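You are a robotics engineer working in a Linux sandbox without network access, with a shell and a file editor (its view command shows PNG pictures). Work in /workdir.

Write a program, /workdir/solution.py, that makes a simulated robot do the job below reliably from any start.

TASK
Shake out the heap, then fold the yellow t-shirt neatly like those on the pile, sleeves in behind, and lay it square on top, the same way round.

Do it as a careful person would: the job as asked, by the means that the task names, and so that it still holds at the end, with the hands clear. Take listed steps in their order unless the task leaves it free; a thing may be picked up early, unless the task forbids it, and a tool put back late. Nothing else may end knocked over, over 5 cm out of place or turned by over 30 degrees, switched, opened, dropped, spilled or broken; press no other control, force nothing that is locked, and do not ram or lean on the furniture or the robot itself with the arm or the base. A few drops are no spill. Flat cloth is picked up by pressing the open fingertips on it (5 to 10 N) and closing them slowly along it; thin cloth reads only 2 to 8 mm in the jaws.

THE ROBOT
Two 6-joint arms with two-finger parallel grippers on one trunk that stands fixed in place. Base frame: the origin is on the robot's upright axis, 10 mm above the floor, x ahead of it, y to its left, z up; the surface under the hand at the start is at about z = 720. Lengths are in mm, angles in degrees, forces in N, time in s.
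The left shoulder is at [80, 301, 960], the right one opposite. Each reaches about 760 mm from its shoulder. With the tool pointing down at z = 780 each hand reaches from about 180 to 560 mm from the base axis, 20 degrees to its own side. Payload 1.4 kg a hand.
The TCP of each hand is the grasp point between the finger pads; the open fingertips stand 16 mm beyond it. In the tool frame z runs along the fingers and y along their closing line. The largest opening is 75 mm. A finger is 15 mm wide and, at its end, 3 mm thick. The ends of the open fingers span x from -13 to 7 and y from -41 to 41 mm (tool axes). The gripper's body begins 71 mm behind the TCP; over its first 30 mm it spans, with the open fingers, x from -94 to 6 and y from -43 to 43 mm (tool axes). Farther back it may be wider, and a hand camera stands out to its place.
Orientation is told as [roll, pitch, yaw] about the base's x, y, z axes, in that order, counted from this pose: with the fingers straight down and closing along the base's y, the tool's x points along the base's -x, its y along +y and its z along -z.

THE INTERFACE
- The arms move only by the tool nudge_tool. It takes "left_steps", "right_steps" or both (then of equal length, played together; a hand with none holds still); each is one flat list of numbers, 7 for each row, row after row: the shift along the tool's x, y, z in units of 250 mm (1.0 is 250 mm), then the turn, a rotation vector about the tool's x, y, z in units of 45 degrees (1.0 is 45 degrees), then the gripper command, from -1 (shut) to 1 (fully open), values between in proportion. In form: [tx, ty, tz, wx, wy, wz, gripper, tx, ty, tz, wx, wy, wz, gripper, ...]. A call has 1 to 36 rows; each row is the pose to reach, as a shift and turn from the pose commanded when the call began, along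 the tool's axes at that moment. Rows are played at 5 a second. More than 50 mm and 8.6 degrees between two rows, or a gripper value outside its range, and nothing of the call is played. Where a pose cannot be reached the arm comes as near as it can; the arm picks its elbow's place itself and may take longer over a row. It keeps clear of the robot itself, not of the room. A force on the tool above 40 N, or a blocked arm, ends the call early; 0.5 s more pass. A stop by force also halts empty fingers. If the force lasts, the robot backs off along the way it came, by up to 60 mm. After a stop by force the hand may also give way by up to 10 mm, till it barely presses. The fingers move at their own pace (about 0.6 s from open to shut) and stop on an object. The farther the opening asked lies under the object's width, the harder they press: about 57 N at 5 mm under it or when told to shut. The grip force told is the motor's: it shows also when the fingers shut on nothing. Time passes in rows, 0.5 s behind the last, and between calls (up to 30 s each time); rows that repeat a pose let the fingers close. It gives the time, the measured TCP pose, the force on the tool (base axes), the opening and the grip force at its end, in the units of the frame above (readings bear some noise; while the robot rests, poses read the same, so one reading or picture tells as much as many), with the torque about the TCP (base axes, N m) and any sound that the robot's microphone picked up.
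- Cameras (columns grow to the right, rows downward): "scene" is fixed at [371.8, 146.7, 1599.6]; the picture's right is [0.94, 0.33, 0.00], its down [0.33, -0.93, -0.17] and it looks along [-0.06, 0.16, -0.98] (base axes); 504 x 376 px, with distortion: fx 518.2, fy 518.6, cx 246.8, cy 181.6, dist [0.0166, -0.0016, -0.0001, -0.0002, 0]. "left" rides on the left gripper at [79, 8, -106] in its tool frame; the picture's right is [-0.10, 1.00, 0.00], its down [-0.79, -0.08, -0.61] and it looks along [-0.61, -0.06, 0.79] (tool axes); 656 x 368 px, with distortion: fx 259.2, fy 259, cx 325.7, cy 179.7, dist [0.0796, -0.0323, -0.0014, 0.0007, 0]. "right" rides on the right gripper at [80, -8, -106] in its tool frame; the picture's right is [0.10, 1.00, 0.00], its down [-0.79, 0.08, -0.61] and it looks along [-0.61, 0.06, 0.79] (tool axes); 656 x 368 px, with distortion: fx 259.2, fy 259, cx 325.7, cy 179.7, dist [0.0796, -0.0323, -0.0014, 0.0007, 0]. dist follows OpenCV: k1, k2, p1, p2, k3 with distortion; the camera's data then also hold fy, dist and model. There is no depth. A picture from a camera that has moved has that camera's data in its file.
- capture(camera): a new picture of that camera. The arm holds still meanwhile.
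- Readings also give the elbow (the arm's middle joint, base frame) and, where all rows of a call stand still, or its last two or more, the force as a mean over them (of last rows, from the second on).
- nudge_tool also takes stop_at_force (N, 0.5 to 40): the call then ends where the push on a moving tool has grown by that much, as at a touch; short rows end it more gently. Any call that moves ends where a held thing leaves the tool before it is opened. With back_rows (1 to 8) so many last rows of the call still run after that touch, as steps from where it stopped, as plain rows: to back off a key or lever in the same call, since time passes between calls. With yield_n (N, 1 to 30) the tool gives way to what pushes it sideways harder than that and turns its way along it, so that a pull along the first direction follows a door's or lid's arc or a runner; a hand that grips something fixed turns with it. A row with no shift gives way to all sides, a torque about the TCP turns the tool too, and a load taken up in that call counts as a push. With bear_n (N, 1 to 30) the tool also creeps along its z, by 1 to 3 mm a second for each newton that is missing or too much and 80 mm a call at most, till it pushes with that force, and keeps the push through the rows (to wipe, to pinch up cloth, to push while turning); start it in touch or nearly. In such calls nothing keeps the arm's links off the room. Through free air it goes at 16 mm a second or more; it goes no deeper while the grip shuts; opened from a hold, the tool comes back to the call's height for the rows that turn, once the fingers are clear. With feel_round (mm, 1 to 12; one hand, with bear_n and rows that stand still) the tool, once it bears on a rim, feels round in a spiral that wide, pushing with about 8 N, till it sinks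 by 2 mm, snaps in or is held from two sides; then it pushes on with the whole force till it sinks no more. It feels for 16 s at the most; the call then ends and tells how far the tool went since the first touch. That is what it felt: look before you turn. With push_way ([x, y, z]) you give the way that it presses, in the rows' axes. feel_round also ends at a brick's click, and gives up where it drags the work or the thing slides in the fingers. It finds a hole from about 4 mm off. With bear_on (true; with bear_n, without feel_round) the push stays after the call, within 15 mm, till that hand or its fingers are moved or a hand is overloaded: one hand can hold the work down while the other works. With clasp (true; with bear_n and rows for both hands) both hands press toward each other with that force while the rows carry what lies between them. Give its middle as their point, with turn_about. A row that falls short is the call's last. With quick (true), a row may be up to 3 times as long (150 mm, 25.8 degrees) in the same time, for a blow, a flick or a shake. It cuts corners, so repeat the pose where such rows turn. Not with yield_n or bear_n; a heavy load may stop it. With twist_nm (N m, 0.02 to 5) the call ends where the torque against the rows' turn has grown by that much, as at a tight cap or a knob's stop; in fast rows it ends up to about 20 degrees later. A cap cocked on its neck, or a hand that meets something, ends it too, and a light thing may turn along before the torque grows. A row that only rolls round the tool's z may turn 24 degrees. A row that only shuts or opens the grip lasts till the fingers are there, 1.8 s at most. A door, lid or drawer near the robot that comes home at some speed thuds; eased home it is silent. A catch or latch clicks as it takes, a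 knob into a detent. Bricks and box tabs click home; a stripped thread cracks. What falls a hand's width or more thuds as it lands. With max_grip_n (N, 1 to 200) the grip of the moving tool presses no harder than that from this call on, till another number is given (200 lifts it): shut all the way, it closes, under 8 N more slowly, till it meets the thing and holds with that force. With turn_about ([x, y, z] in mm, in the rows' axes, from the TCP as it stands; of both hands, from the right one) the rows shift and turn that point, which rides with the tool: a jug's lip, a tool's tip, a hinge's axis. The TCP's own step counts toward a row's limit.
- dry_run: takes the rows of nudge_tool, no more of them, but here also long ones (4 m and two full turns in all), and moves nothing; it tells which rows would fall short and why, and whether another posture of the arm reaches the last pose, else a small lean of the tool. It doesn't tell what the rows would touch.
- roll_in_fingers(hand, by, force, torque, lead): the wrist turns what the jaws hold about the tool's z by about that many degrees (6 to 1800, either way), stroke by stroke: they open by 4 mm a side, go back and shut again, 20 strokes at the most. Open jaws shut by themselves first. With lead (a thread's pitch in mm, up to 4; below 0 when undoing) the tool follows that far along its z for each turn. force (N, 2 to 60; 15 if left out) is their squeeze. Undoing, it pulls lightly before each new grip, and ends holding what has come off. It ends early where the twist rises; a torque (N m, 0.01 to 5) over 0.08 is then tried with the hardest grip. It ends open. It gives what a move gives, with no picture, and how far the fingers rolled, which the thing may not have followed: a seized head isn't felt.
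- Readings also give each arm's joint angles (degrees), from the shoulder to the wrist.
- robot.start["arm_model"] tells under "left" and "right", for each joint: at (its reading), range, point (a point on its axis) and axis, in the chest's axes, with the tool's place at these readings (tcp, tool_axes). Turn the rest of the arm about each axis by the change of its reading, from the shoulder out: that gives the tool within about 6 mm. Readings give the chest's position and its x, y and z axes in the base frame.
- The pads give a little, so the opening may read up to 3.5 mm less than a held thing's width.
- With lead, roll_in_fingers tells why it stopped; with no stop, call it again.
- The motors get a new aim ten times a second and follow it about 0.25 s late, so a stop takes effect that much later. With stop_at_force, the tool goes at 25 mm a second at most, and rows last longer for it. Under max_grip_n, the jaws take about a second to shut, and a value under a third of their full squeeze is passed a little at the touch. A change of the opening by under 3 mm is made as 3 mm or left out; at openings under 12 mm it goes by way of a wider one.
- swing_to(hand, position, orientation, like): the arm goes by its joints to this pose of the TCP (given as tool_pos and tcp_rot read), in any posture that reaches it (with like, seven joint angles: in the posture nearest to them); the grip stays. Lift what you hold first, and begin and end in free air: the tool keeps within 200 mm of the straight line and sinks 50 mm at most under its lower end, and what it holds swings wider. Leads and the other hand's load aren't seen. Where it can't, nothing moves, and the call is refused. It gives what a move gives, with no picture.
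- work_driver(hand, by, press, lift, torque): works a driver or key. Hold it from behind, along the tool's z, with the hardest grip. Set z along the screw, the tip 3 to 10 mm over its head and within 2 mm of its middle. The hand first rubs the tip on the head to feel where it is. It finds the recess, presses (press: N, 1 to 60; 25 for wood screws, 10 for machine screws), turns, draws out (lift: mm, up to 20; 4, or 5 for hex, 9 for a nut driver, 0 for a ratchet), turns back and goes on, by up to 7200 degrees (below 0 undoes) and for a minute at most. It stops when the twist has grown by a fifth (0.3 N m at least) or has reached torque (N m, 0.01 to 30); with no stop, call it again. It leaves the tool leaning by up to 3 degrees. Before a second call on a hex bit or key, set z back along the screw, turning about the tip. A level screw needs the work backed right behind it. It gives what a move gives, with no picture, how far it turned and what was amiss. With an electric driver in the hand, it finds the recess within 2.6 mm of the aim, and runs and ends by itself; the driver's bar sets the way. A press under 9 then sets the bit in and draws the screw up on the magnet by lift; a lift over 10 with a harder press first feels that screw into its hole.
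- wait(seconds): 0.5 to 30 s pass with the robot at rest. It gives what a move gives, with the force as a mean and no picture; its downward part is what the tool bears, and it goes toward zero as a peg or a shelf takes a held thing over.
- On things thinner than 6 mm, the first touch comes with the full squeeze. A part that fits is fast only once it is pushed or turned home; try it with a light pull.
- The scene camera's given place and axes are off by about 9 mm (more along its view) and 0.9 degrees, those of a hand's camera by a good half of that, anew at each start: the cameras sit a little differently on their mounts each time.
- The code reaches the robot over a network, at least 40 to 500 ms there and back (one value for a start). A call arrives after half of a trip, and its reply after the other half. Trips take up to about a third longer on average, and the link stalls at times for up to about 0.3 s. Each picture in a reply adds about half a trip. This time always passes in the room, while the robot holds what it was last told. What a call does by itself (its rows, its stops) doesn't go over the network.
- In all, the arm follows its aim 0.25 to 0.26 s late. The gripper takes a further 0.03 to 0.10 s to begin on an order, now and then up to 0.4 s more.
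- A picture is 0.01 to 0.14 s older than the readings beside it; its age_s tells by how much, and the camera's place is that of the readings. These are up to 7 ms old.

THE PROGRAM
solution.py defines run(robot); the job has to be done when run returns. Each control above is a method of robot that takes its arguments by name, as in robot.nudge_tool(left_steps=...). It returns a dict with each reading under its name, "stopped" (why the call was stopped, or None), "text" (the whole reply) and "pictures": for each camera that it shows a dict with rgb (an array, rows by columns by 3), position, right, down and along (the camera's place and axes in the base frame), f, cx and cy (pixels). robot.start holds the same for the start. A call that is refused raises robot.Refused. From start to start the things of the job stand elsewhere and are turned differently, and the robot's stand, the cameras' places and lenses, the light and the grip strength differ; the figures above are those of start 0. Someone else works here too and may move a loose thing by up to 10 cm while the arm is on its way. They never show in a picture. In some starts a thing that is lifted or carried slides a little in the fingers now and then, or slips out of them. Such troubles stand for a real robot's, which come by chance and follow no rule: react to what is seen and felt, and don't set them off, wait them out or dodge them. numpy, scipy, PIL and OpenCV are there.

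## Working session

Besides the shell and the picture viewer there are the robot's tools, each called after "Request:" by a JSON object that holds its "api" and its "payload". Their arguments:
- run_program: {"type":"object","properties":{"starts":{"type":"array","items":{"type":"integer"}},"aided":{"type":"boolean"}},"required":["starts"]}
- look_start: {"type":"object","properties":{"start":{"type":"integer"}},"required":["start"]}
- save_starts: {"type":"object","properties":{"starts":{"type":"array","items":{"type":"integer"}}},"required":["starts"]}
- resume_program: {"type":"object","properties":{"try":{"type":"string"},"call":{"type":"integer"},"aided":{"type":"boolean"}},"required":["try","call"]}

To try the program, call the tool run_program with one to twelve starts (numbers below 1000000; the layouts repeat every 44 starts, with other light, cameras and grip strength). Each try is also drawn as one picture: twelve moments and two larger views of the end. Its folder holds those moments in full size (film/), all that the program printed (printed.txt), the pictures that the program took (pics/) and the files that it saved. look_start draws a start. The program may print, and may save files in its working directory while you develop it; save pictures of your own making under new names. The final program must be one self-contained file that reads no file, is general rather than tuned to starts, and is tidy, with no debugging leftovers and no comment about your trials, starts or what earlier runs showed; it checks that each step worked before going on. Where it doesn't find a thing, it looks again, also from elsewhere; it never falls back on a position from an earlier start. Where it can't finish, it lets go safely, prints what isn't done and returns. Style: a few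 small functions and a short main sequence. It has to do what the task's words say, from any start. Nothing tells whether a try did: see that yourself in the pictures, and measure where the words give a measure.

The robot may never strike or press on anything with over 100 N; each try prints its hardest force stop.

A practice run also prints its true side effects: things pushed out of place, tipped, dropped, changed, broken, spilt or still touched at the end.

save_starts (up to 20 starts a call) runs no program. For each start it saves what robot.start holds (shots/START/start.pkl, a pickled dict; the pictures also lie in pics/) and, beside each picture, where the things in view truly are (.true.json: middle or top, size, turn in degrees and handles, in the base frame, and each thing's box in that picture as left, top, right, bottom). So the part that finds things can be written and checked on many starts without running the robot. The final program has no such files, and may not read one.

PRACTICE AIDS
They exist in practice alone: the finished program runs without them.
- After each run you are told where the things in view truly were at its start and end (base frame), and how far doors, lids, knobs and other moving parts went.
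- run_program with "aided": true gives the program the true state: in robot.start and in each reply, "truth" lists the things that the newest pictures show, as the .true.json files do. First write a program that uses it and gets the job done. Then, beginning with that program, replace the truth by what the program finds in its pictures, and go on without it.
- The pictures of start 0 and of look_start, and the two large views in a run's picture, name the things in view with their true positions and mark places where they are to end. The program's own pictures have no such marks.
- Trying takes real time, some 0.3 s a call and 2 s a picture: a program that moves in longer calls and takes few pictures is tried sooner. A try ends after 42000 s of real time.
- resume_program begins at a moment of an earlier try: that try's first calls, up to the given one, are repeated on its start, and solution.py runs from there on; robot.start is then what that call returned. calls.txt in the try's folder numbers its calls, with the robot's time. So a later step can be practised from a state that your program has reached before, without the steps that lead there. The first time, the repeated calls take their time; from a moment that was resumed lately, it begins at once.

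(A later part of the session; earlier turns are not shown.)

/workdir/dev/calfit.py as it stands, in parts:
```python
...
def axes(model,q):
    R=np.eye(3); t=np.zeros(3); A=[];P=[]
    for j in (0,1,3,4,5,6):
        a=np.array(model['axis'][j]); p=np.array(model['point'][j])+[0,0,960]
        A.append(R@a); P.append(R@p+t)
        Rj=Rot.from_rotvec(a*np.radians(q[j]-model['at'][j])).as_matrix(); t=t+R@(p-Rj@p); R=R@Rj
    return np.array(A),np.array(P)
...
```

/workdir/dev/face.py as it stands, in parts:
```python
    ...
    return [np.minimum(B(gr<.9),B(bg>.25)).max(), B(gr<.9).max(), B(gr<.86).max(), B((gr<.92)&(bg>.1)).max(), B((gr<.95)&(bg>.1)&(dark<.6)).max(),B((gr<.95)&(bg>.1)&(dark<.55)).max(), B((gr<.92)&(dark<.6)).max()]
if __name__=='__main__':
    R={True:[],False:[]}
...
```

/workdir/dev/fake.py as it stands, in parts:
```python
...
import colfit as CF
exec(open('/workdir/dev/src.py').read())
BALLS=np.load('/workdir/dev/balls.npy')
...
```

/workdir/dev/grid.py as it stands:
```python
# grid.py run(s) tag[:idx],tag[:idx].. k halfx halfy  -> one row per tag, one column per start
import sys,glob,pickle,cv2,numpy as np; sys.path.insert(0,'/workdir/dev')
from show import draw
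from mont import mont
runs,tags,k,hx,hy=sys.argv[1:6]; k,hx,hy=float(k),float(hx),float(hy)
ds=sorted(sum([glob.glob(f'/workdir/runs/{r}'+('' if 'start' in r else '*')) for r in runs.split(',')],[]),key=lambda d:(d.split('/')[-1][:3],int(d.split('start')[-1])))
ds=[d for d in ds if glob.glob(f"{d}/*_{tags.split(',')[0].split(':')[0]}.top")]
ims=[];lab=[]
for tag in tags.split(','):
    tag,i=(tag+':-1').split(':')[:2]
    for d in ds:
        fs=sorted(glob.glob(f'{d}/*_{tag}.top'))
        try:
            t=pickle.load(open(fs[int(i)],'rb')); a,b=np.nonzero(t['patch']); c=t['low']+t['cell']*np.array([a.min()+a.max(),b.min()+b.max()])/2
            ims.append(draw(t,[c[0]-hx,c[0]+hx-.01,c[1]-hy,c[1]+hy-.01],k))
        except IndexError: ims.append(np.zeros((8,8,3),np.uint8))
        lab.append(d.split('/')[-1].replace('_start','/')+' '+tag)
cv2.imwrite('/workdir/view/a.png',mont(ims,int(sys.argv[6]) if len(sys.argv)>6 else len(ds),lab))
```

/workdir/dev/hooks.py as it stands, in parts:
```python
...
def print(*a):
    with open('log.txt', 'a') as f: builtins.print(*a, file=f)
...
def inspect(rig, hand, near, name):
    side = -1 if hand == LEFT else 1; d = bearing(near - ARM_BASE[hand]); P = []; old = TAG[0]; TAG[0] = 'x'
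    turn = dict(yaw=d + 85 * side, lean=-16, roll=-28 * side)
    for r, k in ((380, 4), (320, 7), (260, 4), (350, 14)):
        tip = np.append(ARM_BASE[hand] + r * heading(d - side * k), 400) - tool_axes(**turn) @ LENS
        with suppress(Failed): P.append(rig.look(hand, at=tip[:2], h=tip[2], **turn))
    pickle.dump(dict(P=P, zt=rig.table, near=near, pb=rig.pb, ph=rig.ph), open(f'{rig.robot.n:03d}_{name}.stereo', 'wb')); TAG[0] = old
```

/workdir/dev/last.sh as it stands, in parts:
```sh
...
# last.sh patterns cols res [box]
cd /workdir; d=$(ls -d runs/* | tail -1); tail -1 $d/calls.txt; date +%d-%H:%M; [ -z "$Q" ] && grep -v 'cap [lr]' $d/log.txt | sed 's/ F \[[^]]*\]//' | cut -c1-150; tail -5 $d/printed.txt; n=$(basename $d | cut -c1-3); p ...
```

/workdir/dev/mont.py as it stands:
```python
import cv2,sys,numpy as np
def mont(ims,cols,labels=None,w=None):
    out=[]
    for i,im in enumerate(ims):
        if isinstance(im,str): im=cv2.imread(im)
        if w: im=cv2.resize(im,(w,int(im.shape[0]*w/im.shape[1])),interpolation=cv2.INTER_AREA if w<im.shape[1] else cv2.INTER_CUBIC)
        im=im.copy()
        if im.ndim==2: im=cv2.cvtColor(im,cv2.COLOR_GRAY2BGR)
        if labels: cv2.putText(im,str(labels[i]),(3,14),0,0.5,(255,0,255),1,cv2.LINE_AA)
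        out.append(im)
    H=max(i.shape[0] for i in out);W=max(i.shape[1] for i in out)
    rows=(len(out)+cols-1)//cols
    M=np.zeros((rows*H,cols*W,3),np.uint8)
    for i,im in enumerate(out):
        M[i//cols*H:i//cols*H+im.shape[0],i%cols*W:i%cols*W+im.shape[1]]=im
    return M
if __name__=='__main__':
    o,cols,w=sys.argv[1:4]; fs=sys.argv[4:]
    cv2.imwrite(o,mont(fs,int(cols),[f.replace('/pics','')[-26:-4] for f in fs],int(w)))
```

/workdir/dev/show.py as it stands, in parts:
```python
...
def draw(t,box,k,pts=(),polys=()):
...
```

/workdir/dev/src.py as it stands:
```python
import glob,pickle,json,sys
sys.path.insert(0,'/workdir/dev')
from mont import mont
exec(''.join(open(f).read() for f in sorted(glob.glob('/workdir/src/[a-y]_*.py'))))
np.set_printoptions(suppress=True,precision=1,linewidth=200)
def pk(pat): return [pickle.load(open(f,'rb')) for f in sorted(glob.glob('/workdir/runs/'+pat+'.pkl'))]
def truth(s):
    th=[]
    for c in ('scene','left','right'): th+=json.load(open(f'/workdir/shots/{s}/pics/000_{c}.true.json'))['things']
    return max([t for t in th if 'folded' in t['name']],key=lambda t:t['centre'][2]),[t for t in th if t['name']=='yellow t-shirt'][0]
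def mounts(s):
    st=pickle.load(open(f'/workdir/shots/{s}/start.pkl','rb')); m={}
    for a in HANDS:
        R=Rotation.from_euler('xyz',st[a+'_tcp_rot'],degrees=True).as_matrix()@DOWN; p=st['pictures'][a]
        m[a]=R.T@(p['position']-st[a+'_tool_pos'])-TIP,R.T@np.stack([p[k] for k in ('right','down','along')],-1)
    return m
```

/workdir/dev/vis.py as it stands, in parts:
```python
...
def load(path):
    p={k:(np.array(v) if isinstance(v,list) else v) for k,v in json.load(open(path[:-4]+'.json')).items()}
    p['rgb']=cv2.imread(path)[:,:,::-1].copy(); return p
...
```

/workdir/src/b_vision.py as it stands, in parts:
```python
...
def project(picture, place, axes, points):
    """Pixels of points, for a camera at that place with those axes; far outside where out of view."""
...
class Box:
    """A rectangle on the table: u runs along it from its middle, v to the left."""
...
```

View /workdir/view/a.png

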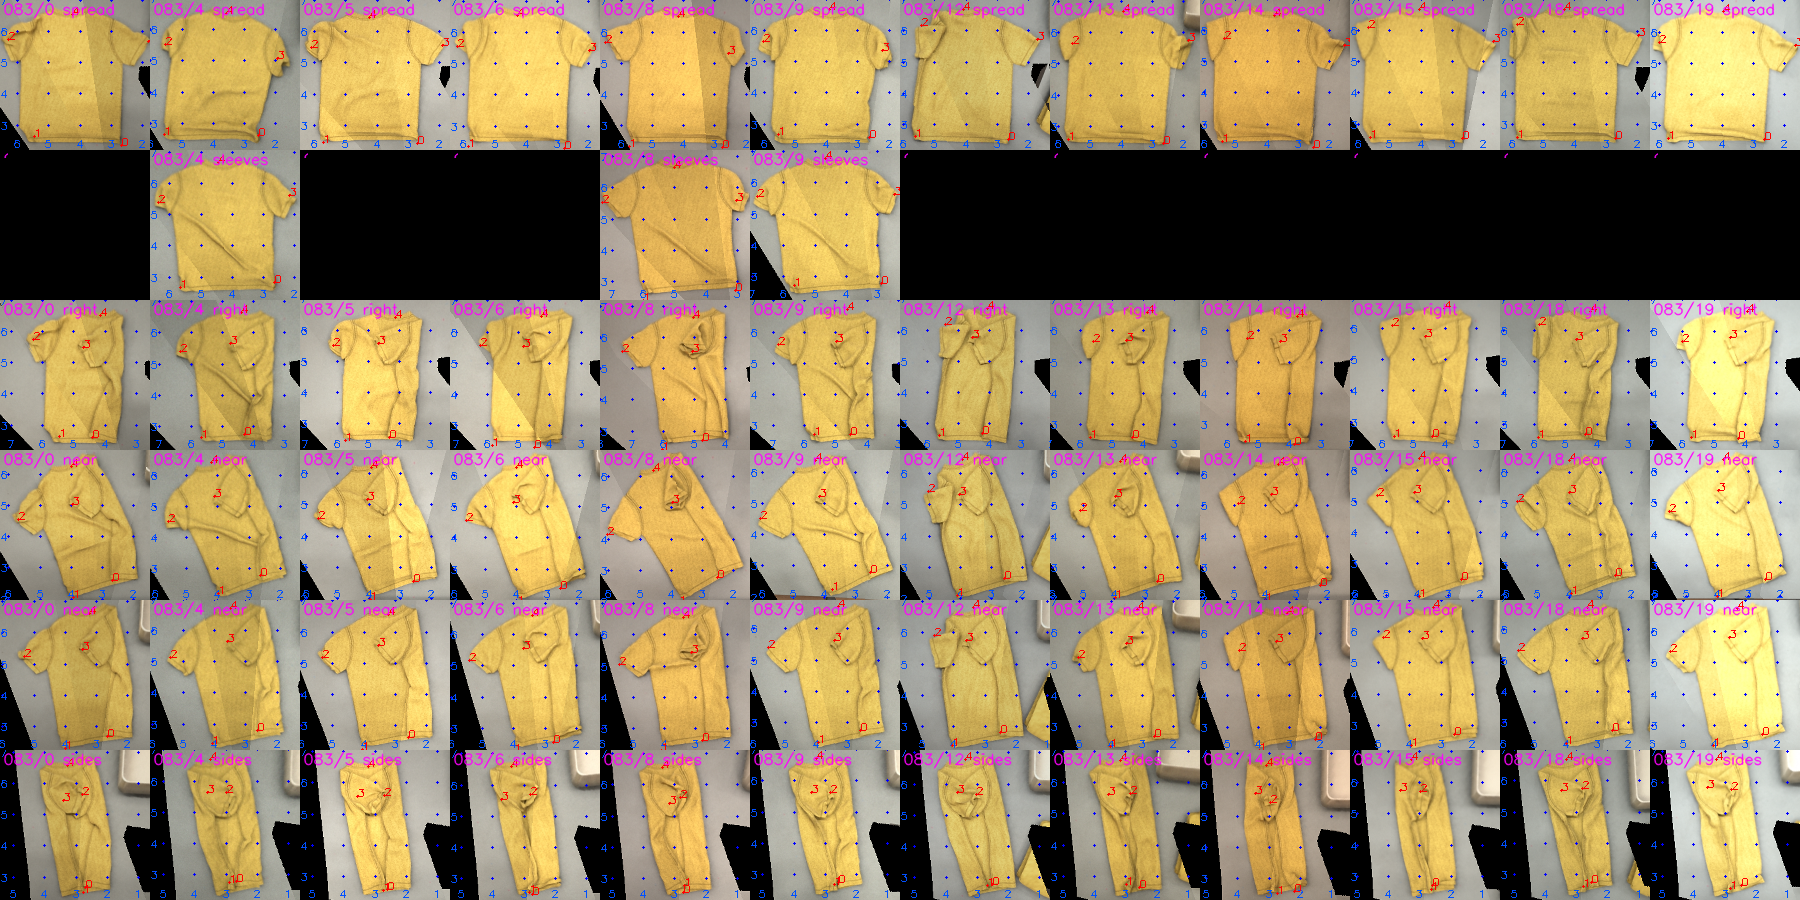

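```bash
cd /workdir && cat > dev/stereo.py <<'E'
# stereo.py runs tags [cols] -> view/b.png: colour + height (0..60) per packet
exec(open('/workdir/dev/src.py').read())
from multiprocessing import Pool
def hm(f):
    t=pickle.load(open(f,'rb')); end='end' in f.split('/')[-1] or 'pat' in f; base=t['zt']+(t['ph'] if end else 0); c=np.array(t['near'],float)
    box=Box(c,t['pb'][1] if end else 0); g=np.arange(-140,140,1.4); U,W=np.meshgrid(g,g[10:-10],indexing='ij'); xy=c+U[...,None]*box.axes[0]+W[...,None]*box.axes[1]
    zs=np.arange(-46 if end else -6,76,2.); cost=[];cols=[]
    for z in zs:
        I=[];M=[];C=[]
        for p in t['P']:
            px=project(p,p['place'],p['axes'],np.dstack([xy,np.full(U.shape,base+z)])).astype('f'); im=cv2.remap(p['rgb'].astype('f'),px,None,cv2.INTER_CUBIC); C.append(im)
            a=cv2.GaussianBlur(np.log(im+10),(0,0),.7); I.append(a-cv2.GaussianBlur(a,(0,0),5)*.9); M.append(cv2.remap(p['free'],px,None,cv2.INTER_NEAREST).astype('f'))
        I,M,C=map(np.array,(I,M,C)); n=M.sum(0); w=(M/np.maximum(n,1))[...,None]; m=(I*w).sum(0)
        d=(I-m)*M[...,None]; d-=np.array([cv2.GaussianBlur(x,(0,0),4) for x in d])
        e=np.where(n>1,np.minimum((d*d).sum((0,3))/np.maximum(n-1,1),.01),.004)
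        v=cv2.GaussianBlur(np.minimum(((m-cv2.GaussianBlur(m,(0,0),3))**2).sum(-1),.02),(0,0),3.5)
        e=cv2.GaussianBlur(e,(0,0),3.5); cost.append(e/(e+v)); cols.append((C*w).sum(0))
    cost=np.array(cost); tot=0; pen=np.minimum(.06*abs(np.subtract.outer(*[np.arange(len(zs))]*2))**1.3,1.5).astype('f')
    for ax in (1,2):
        for sg in (1,-1):
            A=np.moveaxis(cost,ax,0)[::sg].astype('f').copy()
            for i in range(1,len(A)): A[i]+=(A[i-1][None]+pen[...,None]).min(1)-A[i-1].min(0)
            tot=tot+np.moveaxis(A[::sg],0,ax)
    k=ndimage.median_filter(tot.argmin(0),5); H=zs[k]; rgb=np.take_along_axis(np.array(cols),k[None,...,None],0)[0]
    r,gr,b=cv2.split(cv2.GaussianBlur(rgb,(0,0),1)); y=ndimage.binary_fill_holes((np.minimum(r,gr)-b>.26*(r+12))&(gr-b>.5*(r-b)))
    y=ndimage.binary_opening(y&(H>-4 if end else True),iterations=2); L,n=ndimage.label(y); y=L==L[100,90]; inner=ndimage.binary_erosion(y,iterations=10)
    st=np.percentile(H[inner],[10,50,90,99.5]).astype(int); ext=[int(x) for x in (U[y].min(),U[y].max(),W[y].min(),W[y].max())]
    hc=cv2.applyColorMap(np.uint8(np.clip(H/60*255,0,255)),cv2.COLORMAP_TURBO)*y[...,None].astype(np.uint8); im=np.uint8(np.clip(rgb[...,::-1]*200/np.median(r[y]),0,255)).copy()
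    if end:
        for a in (im,hc): cv2.rectangle(a,(90-67,100-80),(90+67,100+83),(255,0,255),1)
    return np.vstack([im[::-1,::-1],hc[::-1,::-1]]),f"{f.split('/')[-2].replace('_start','/')} {f.split('_')[-1][:-7]}",f"h{st.tolist()} u{ext[:2]} v{ext[2:]} {ext[1]-ext[0]}x{ext[3]-ext[2]} fill {y.sum()*1.96/(ext[1]-ext[0])/(ext[3]-ext[2]):.2f}"
if __name__=='__main__':
    ds=sorted(sum([glob.glob(f'/workdir/runs/{r}'+('' if 'start' in r else '*')) for r in sys.argv[1].split(',')],[]),key=lambda d:(d.split('/')[-1][:3],int(d.split('start')[-1])))
    fs=[f for tag in sys.argv[2].split(',') for d in ds for f in sorted(glob.glob(f'{d}/*_{tag}.stereo'))]
    cv2.setNumThreads(1); R=Pool(4).map(hm,fs)
    for r in R: print(r[1],r[2] if 'end' in r[1] or 'pat' in r[1] else r[2].split(' u')[0])
    cv2.imwrite('/workdir/view/b.png',mont([r[0] for r in R],int(sys.argv[3]) if len(sys.argv)>3 else 8,[r[1] for r in R]))
E
time python3 dev/stereo.py 083 across,flip,end 10; python3 dev/grid.py 083 sides 1.5 220 115 6; grep -h -E "own|^TRUE" runs/083_start{5,6,14,15,19}/log.txt | cut -c1-200
```

```text
083/5 across h[-6, -6, -6, -6]
083/6 across h[-6, -6, -6, -6]
083/14 across h[-6, -6, -6, -6]
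083/15 across h[-6, -6, -6, -6]
083/19 across h[-6, -6, -6, -6]
083/5 flip h[-6, -6, -6, -6]
083/6 flip h[-6, -6, -6, -6]
083/14 flip h[-6, -6, -6, -6]
083/15 flip h[-6, -6, -6, -6]
083/19 flip h[-6, -6, -6, -6]
083/5 end h[-46, -46, -46, -46] u[-140, 138] v[-125, 124] 278x249 fill 1.02
083/6 end h[-46, -46, -46, -46] u[-140, 138] v[-125, 124] 278x249 fill 1.02
083/14 end h[-46, -46, -46, -46] u[-140, 138] v[-125, 124] 278x249 fill 1.02
083/15 end h[-46, -46, -46, -46] u[-140, 138] v[-125, 124] 278x249 fill 1.02
083/19 end h[-46, -46, -46, 16] u[-140, 138] v[-125, 124] 278x249 fill 1.01
[221] own [[416, 255, 751], [404, 319, 758], [407, 241, 744], [398, 329, 745], [495, 290, 739]] open 0.31 top 53
[261] own [[397, -77, 813], [401, -158, 852], [389, -86, 831], [399, -159, 868], [436, -121, 791]] open 0.2 top 150
TRUE corners [[-122, 51], [-104, -92], [96, -102], [72, 78]] own [[37, 19, 12], [34, -59, 20], [22, 15, 24], [29, -61, 37], [91, -18, 2]] top 50.0 0.25
[218] own [[382, 294, 753], [360, 361, 774], [373, 263, 753], [357, 357, 742], [457, 314, 739]] open 0.28 top 64
[258] own [[444, -51, 814], [434, -99, 853], [430, -37, 828], [425, -111, 872], [492, -99, 808]] open 0.18 top 154
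TRUE corners [[-97, -93], [106, -81], [71, 75], [-103, 72]] own [[42, 25, 10], [31, -49, 23], [29, 35, 10], [27, -60, 34], [103, -12, 3]] top 53.0 0.24
[184] own [[410, 239, 755], [402, 330, 752], [386, 268, 742], [393, 320, 730], [478, 279, 726]] open 0.28 top 67
[225] own [[404, -8, 849], [392, -206, 795], [394, -168, 817], [385, -165, 834], [418, -152, 765]] open 0.24 top 137
TRUE corners [[-110, 55], [-86, -109], [101, -112], [44, 113]] own [[48, 105, -15], [43, -95, -14], [31, -63, 9], [19, -65, 23], [70, -49, 1]] top 46.0 0.28
[217] own [[389, 237, 744], [412, 291, 758], [399, 256, 738], [407, 317, 733], [502, 272, 725]] open 0.28 top 64
[257] own [[333, -74, 822], [348, -125, 835], [343, -97, 833], [333, -143, 834], [375, -122, 768]] open 0.19 top 151
TRUE corners [[-92, -118], [126, -53], [79, 68], [-117, 48]] own [[10, 4, 13], [42, -39, 22], [25, -15, 18], [32, -59, 7], [86, -26, 1]] top 50.0 0.24
[189] own [[407, 273, 739], [394, 368, 767], [394, 265, 734], [399, 345, 732], [486, 303, 724]] open 0.32 top 56
[229] own [[419, 58, 795], [444, -68, 788], [412, 28, 778], [448, -8, 791], [458, 20, 765]] open 0.21 top 139
TRUE corners [[-107, 80], [-73, -99], [77, -98], [86, 114]] own [[47, 64, 11], [40, -70, 5], [37, 30, 6], [55, -17, 19], [81, 8, 1]] top 51.0 0.25/workdir/dev/stereo.py:12: RuntimeWarning: invalid value encountered in log
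  a=cv2.GaussianBlur(np.log(im+10),(0,0),.7); I.append(a-cv2.GaussianBlur(a,(0,0),5)*.9); M.append(cv2.remap(p['free'],px,None,cv2.INTER_NEAREST).astype('f'))
/workdir/dev/stereo.py:12: RuntimeWarning: invalid value encountered in log
  a=cv2.GaussianBlur(np.log(im+10),(0,0),.7); I.append(a-cv2.GaussianBlur(a,(0,0),5)*.9); M.append(cv2.remap(p['free'],px,None,cv2.INTER_NEAREST).astype('f'))
/workdir/dev/stereo.py:12: RuntimeWarning: invalid value encountered in log
  a=cv2.GaussianBlur(np.log(im+10),(0,0),.7); I.append(a-cv2.GaussianBlur(a,(0,0),5)*.9); M.append(cv2.remap(p['free'],px,None,cv2.INTER_NEAREST).astype('f'))
/workdir/dev/stereo.py:12: RuntimeWarning: invalid value encountered in log
  a=cv2.GaussianBlur(np.log(im+10),(0,0),.7); I.append(a-cv2.GaussianBlur(a,(0,0),5)*.9); M.append(cv2.remap(p['free'],px,None,cv2.INTER_NEAREST).astype('f'))

real	0m10.268s
user	0m19.003s
sys	0m0.512s
```

View /workdir/view/b.png

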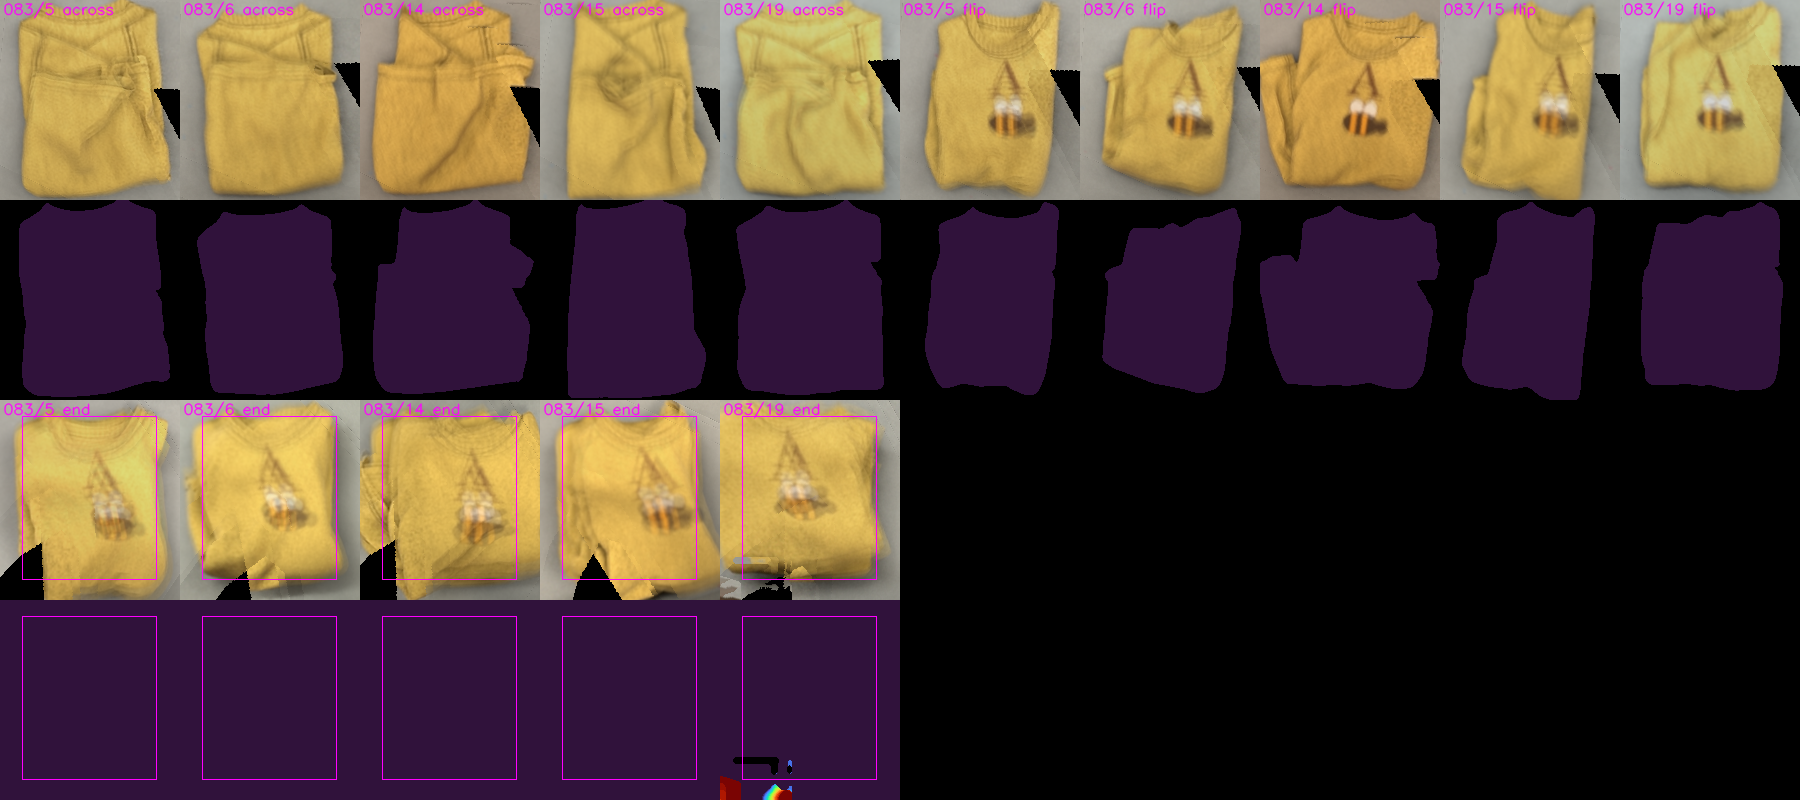

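View /workdir/view/a.png

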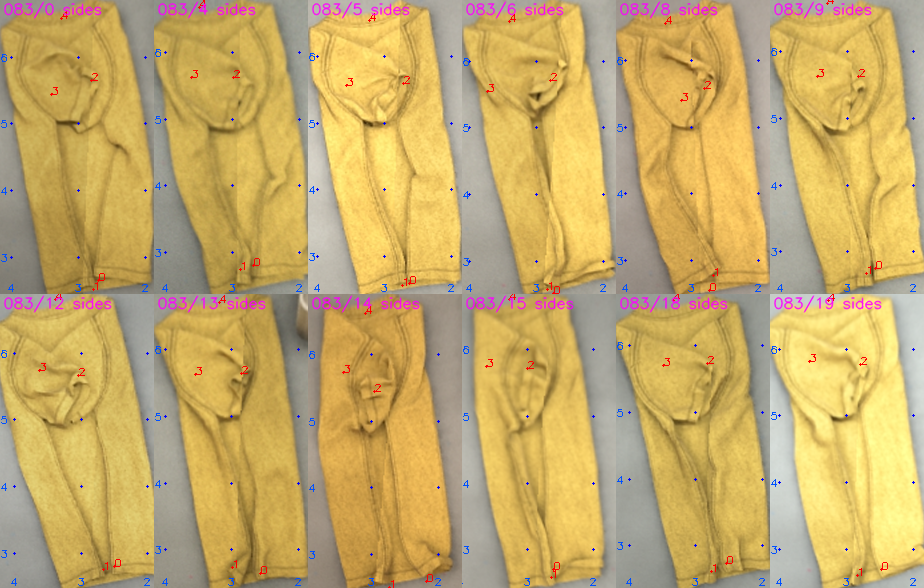

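```bash
cd /workdir && sed -i 's/np.log(im+10)/np.log(np.maximum(im,0)+10)/' dev/stereo.py && python3 dev/stereo.py 083 across,flip,end 10; for s in 5 6 14 15 19; do grep -h -B2 -A1 -m1 "\] own" runs/083_start$s/log.txt | cut -c1-150; grep -h -E "survey (across|flip)|^collar" runs/083_start$s/log.txt | sed 's/area.*print//'; done
```

```text
083/5 across h[10, 26, 40, 74]
083/6 across h[12, 26, 36, 48]
083/14 across h[6, 16, 24, 74]
083/15 across h[12, 30, 44, 56]
083/19 across h[14, 30, 40, 74]
083/5 flip h[12, 30, 46, 50]
083/6 flip h[22, 34, 48, 56]
083/14 flip h[4, 18, 30, 74]
083/15 flip h[14, 34, 46, 54]
083/19 flip h[24, 30, 42, 50]
083/5 end h[18, 28, 40, 74] u[-128, 107] v[-102, 82] 235x184 fill 0.77
083/6 end h[12, 22, 34, 74] u[-110, 103] v[-99, 89] 213x188 fill 0.83
083/14 end h[22, 34, 48, 74] u[-120, 109] v[-121, 121] 229x242 fill 0.76
083/15 end h[16, 30, 44, 74] u[-111, 120] v[-120, 82] 231x202 fill 0.70
083/19 end h[28, 34, 46, 54] u[-104, 109] v[-100, 105] 213x205 fill 0.82
[219 t=308 w=1640] L [349 324  75] l-29 e[-1 -1  1] g2.5 R [353 248  59] l17 e[ -6  -3 -13] g3.4 
[220 t=310 w=1666] L [396 345  33] l-30 e[-2 -2  1] g2.5 R [404 239  19] l-1 e[-7 -3 -8] g3.4 
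[221] own [[416, 255, 751], [404, 319, 758], [407, 241, 744], [398, 329, 745], [495, 290, 739]] open 0.31 top 53
[222 t=312 w=1695] L [391 398 112] l-25 e[ 0 -3 -1] g19.6 R [412 185  91] l-3 e[ -6  -3 -19] g19.6 
[218] survey across  0.013 ([[260, 251], [230, 272], [391, 241], [391, 327], [489, 288]], 0.34, 260)
collar [500.2 293.8] 7.110055949528626
[227] survey across  0.000 ([[414, 249], [405, 314], [405, 236], [400, 323], [495, 281]], 0.32, 47)
[243] survey flip  0.309 ([[391, 298], [390, 225], [383, 301], [383, 221], [466, 256]], 0.26, 54)
[216 t=345 w=1690] L [314 333  74] l-28 e[-2 -1  1] g5.0 R [331 250  75] l20 e[-1  2  2] g4.3 
[217 t=346 w=1715] L [363 345  33] l-31 e[-2  0  1] g5.0 R [380 255  32] l1 e[-1  1  4] g4.3 
[218] own [[382, 294, 753], [360, 361, 774], [373, 263, 753], [357, 357, 742], [457, 314, 739]] open 0.28 top 64
[219 t=349 w=1755] L [355 397 111] l-25 e[ 0 -2 -1] g20.2 R [390 200 106] l-0 e[-2  1 -4] g19.8 
[215] survey across  0.131 ([[224, 248], [230, 297], [361, 261], [344, 355], [449, 320]], 0.28, 276)
collar [469.1 304.7] 10.324235600986988
[224] survey across  0.000 ([[384, 290], [365, 372], [372, 260], [357, 357], [457, 313]], 0.29, 59)
[240] survey flip  0.325 ([[391, 304], [373, 243], [377, 327], [367, 227], [455, 258]], 0.24, 67)
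[182 t=275 w=1269] L [336 327  75] l-31 e[-2  1  1] g3.2 R [351 248  75] l20 e[1 2 2] g4.5 
[183 t=276 w=1299] L [383 349  33] l-32 e[-2  0  1] g3.2 R [401 241  34] l2 e[-1  4  6] g4.5 
[184] own [[410, 239, 755], [402, 330, 752], [386, 268, 742], [393, 320, 730], [478, 279, 726]] open 0.28 top 67
[185 t=279 w=1340] L [375 400 112] l-26 e[-1 -4 -1] g20.2 R [409 183 107] l-0 e[-1  0 -3] g19.5 
[181] survey across  0.005 ([[245, 212], [240, 272], [369, 271], [387, 319], [475, 282]], 0.3, 262)
collar [489.1 295.8] 8.727832667075482
[190] survey across  0.000 ([[421, 177], [406, 339], [384, 265], [393, 320], [479, 279]], 0.32, 34)
[206] survey flip  0.345 ([[416, 370], [404, 174], [386, 221], [374, 224], [467, 248]], 0.33, 44)
[215 t=317 w=1625] L [342 287  76] l-35 e[-1 -1  1] g2.9 R [348 226  69] l18 e[-5 -2 -3] g4.6 
[216 t=319 w=1647] L [388 313  33] l-35 e[-1  1  0] g2.9 R [397 220  23] l-1 e[-9 -2 -5] g4.6 
[217] own [[389, 237, 744], [412, 291, 758], [399, 256, 738], [407, 317, 733], [502, 272, 725]] open 0.28 top 64
[218 t=321 w=1680] L [379 364 110] l-30 e[-1 -2 -3] g20.0 R [410 164  99] l-2 e[ -5  -3 -11] g20.2 
[214] survey across  0.016 ([[254, 231], [247, 265], [392, 253], [398, 314], [496, 272]], 0.3, 257)
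collar [493.  271.9] 10.260727414786864
[223] survey across  0.000 ([[386, 235], [411, 290], [399, 255], [406, 317], [503, 272]], 0.29, 62)
[239] survey flip  0.343 ([[375, 283], [399, 233], [390, 263], [390, 215], [482, 228]], 0.25, 55)
[187 t=325 w=1339] L [328 347  74] l-26 e[1 1 1] g4.5 R [336 264  75] l20 e[-1  1  2] g3.8 
[188 t=327 w=1370] L [375 366  33] l-27 e[-1  0  1] g4.5 R [387 255  29] l1 e[-2  2  1] g3.8 
[189] own [[407, 273, 739], [394, 368, 767], [394, 265, 734], [399, 345, 732], [486, 303, 724]] open 0.32 top 56
[190 t=330 w=1417] L [370 420 111] l-21 e[ 1 -1 -2] g20.5 R [394 199 109] l-0 e[ 0  1 -1] g19.5 
[186] survey across  0.040 ([[265, 235], [243, 301], [382, 264], [389, 343], [482, 310]], 0.32, 265)
collar [477.7 308.8] 6.538583798468205
[195] survey across  0.000 ([[406, 273], [400, 382], [393, 265], [399, 345], [486, 303]], 0.32, 54)
[211] survey flip  0.344 ([[408, 315], [411, 220], [397, 315], [398, 235], [478, 261]], 0.28, 45)
```

View /workdir/view/b.png

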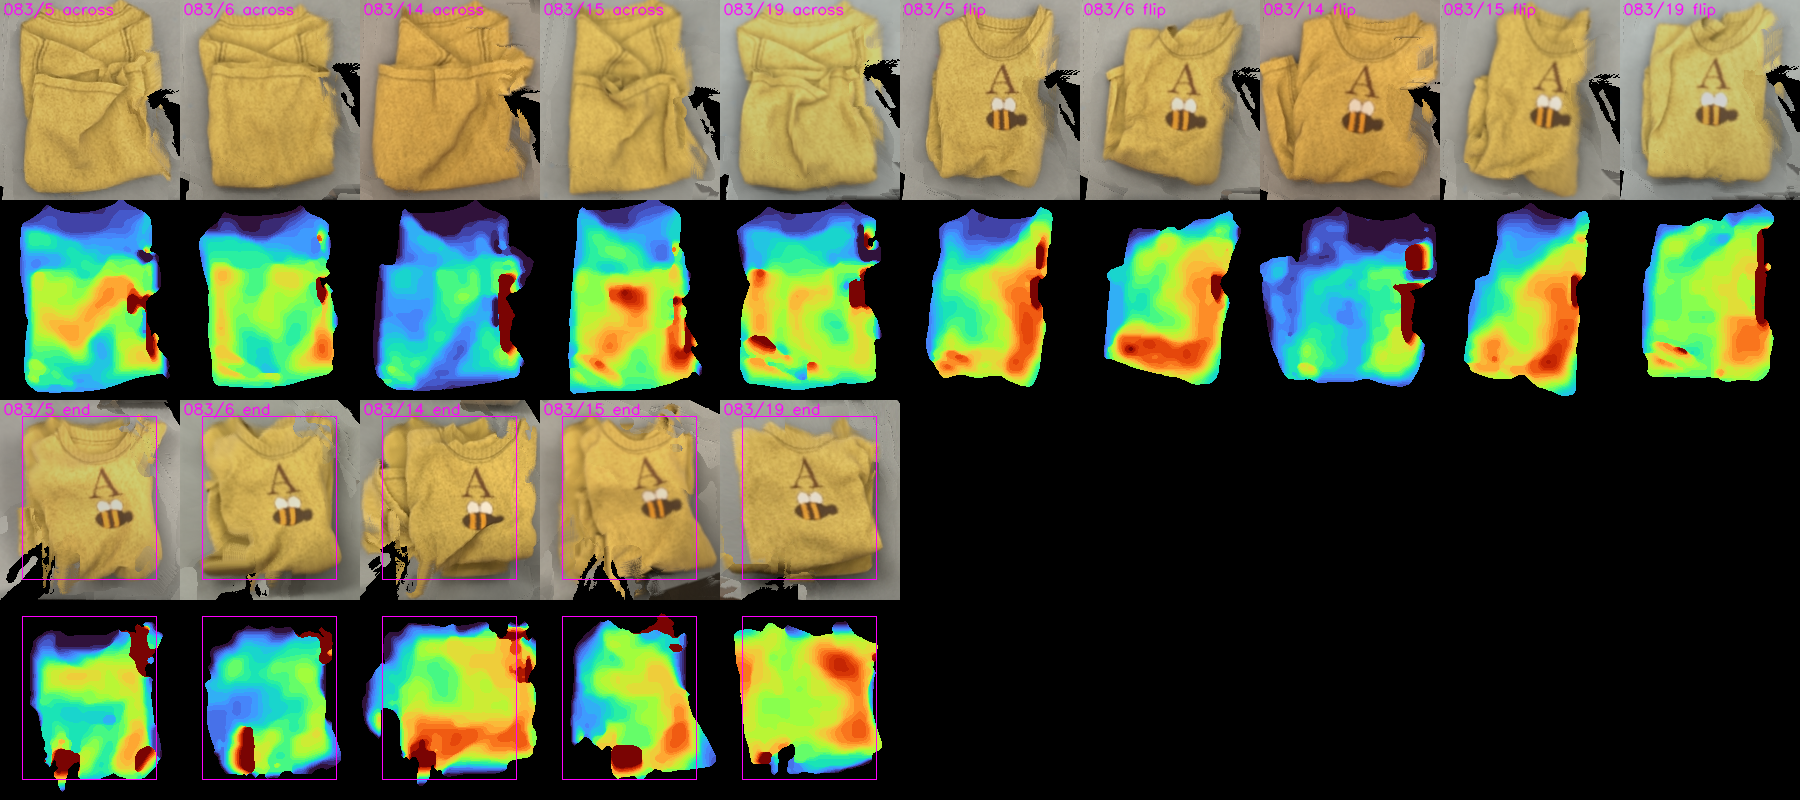

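```bash
cd /workdir
python3 - <<'E'
import sys,glob,pickle,cv2,numpy as np; sys.path.insert(0,'/workdir/dev')
from show import draw; from mont import mont
ims=[];lab=[]
for f in sorted(glob.glob('runs/05[356]*/*.top'))+sorted(glob.glob('runs/059_start16/*.top'))[-6:]+sorted(glob.glob('runs/06[01]*/*.top')):
    t=pickle.load(open(f,'rb')); a,b=np.nonzero(t['patch']); c=t['low']+t['cell']*np.array([a.min()+a.max(),b.min()+b.max()])/2
    ims.append(draw(t,[c[0]-150,c[0]+149,c[1]-150,c[1]+149],1.5)); s=t['shirt']; lab.append(f[5:-4].replace('_start','/')+(f" {s['top_z']:.0f}" if s else ''))
cv2.imwrite('view/a.png',mont(ims,8,lab))
E
```

```text
(no output)
```

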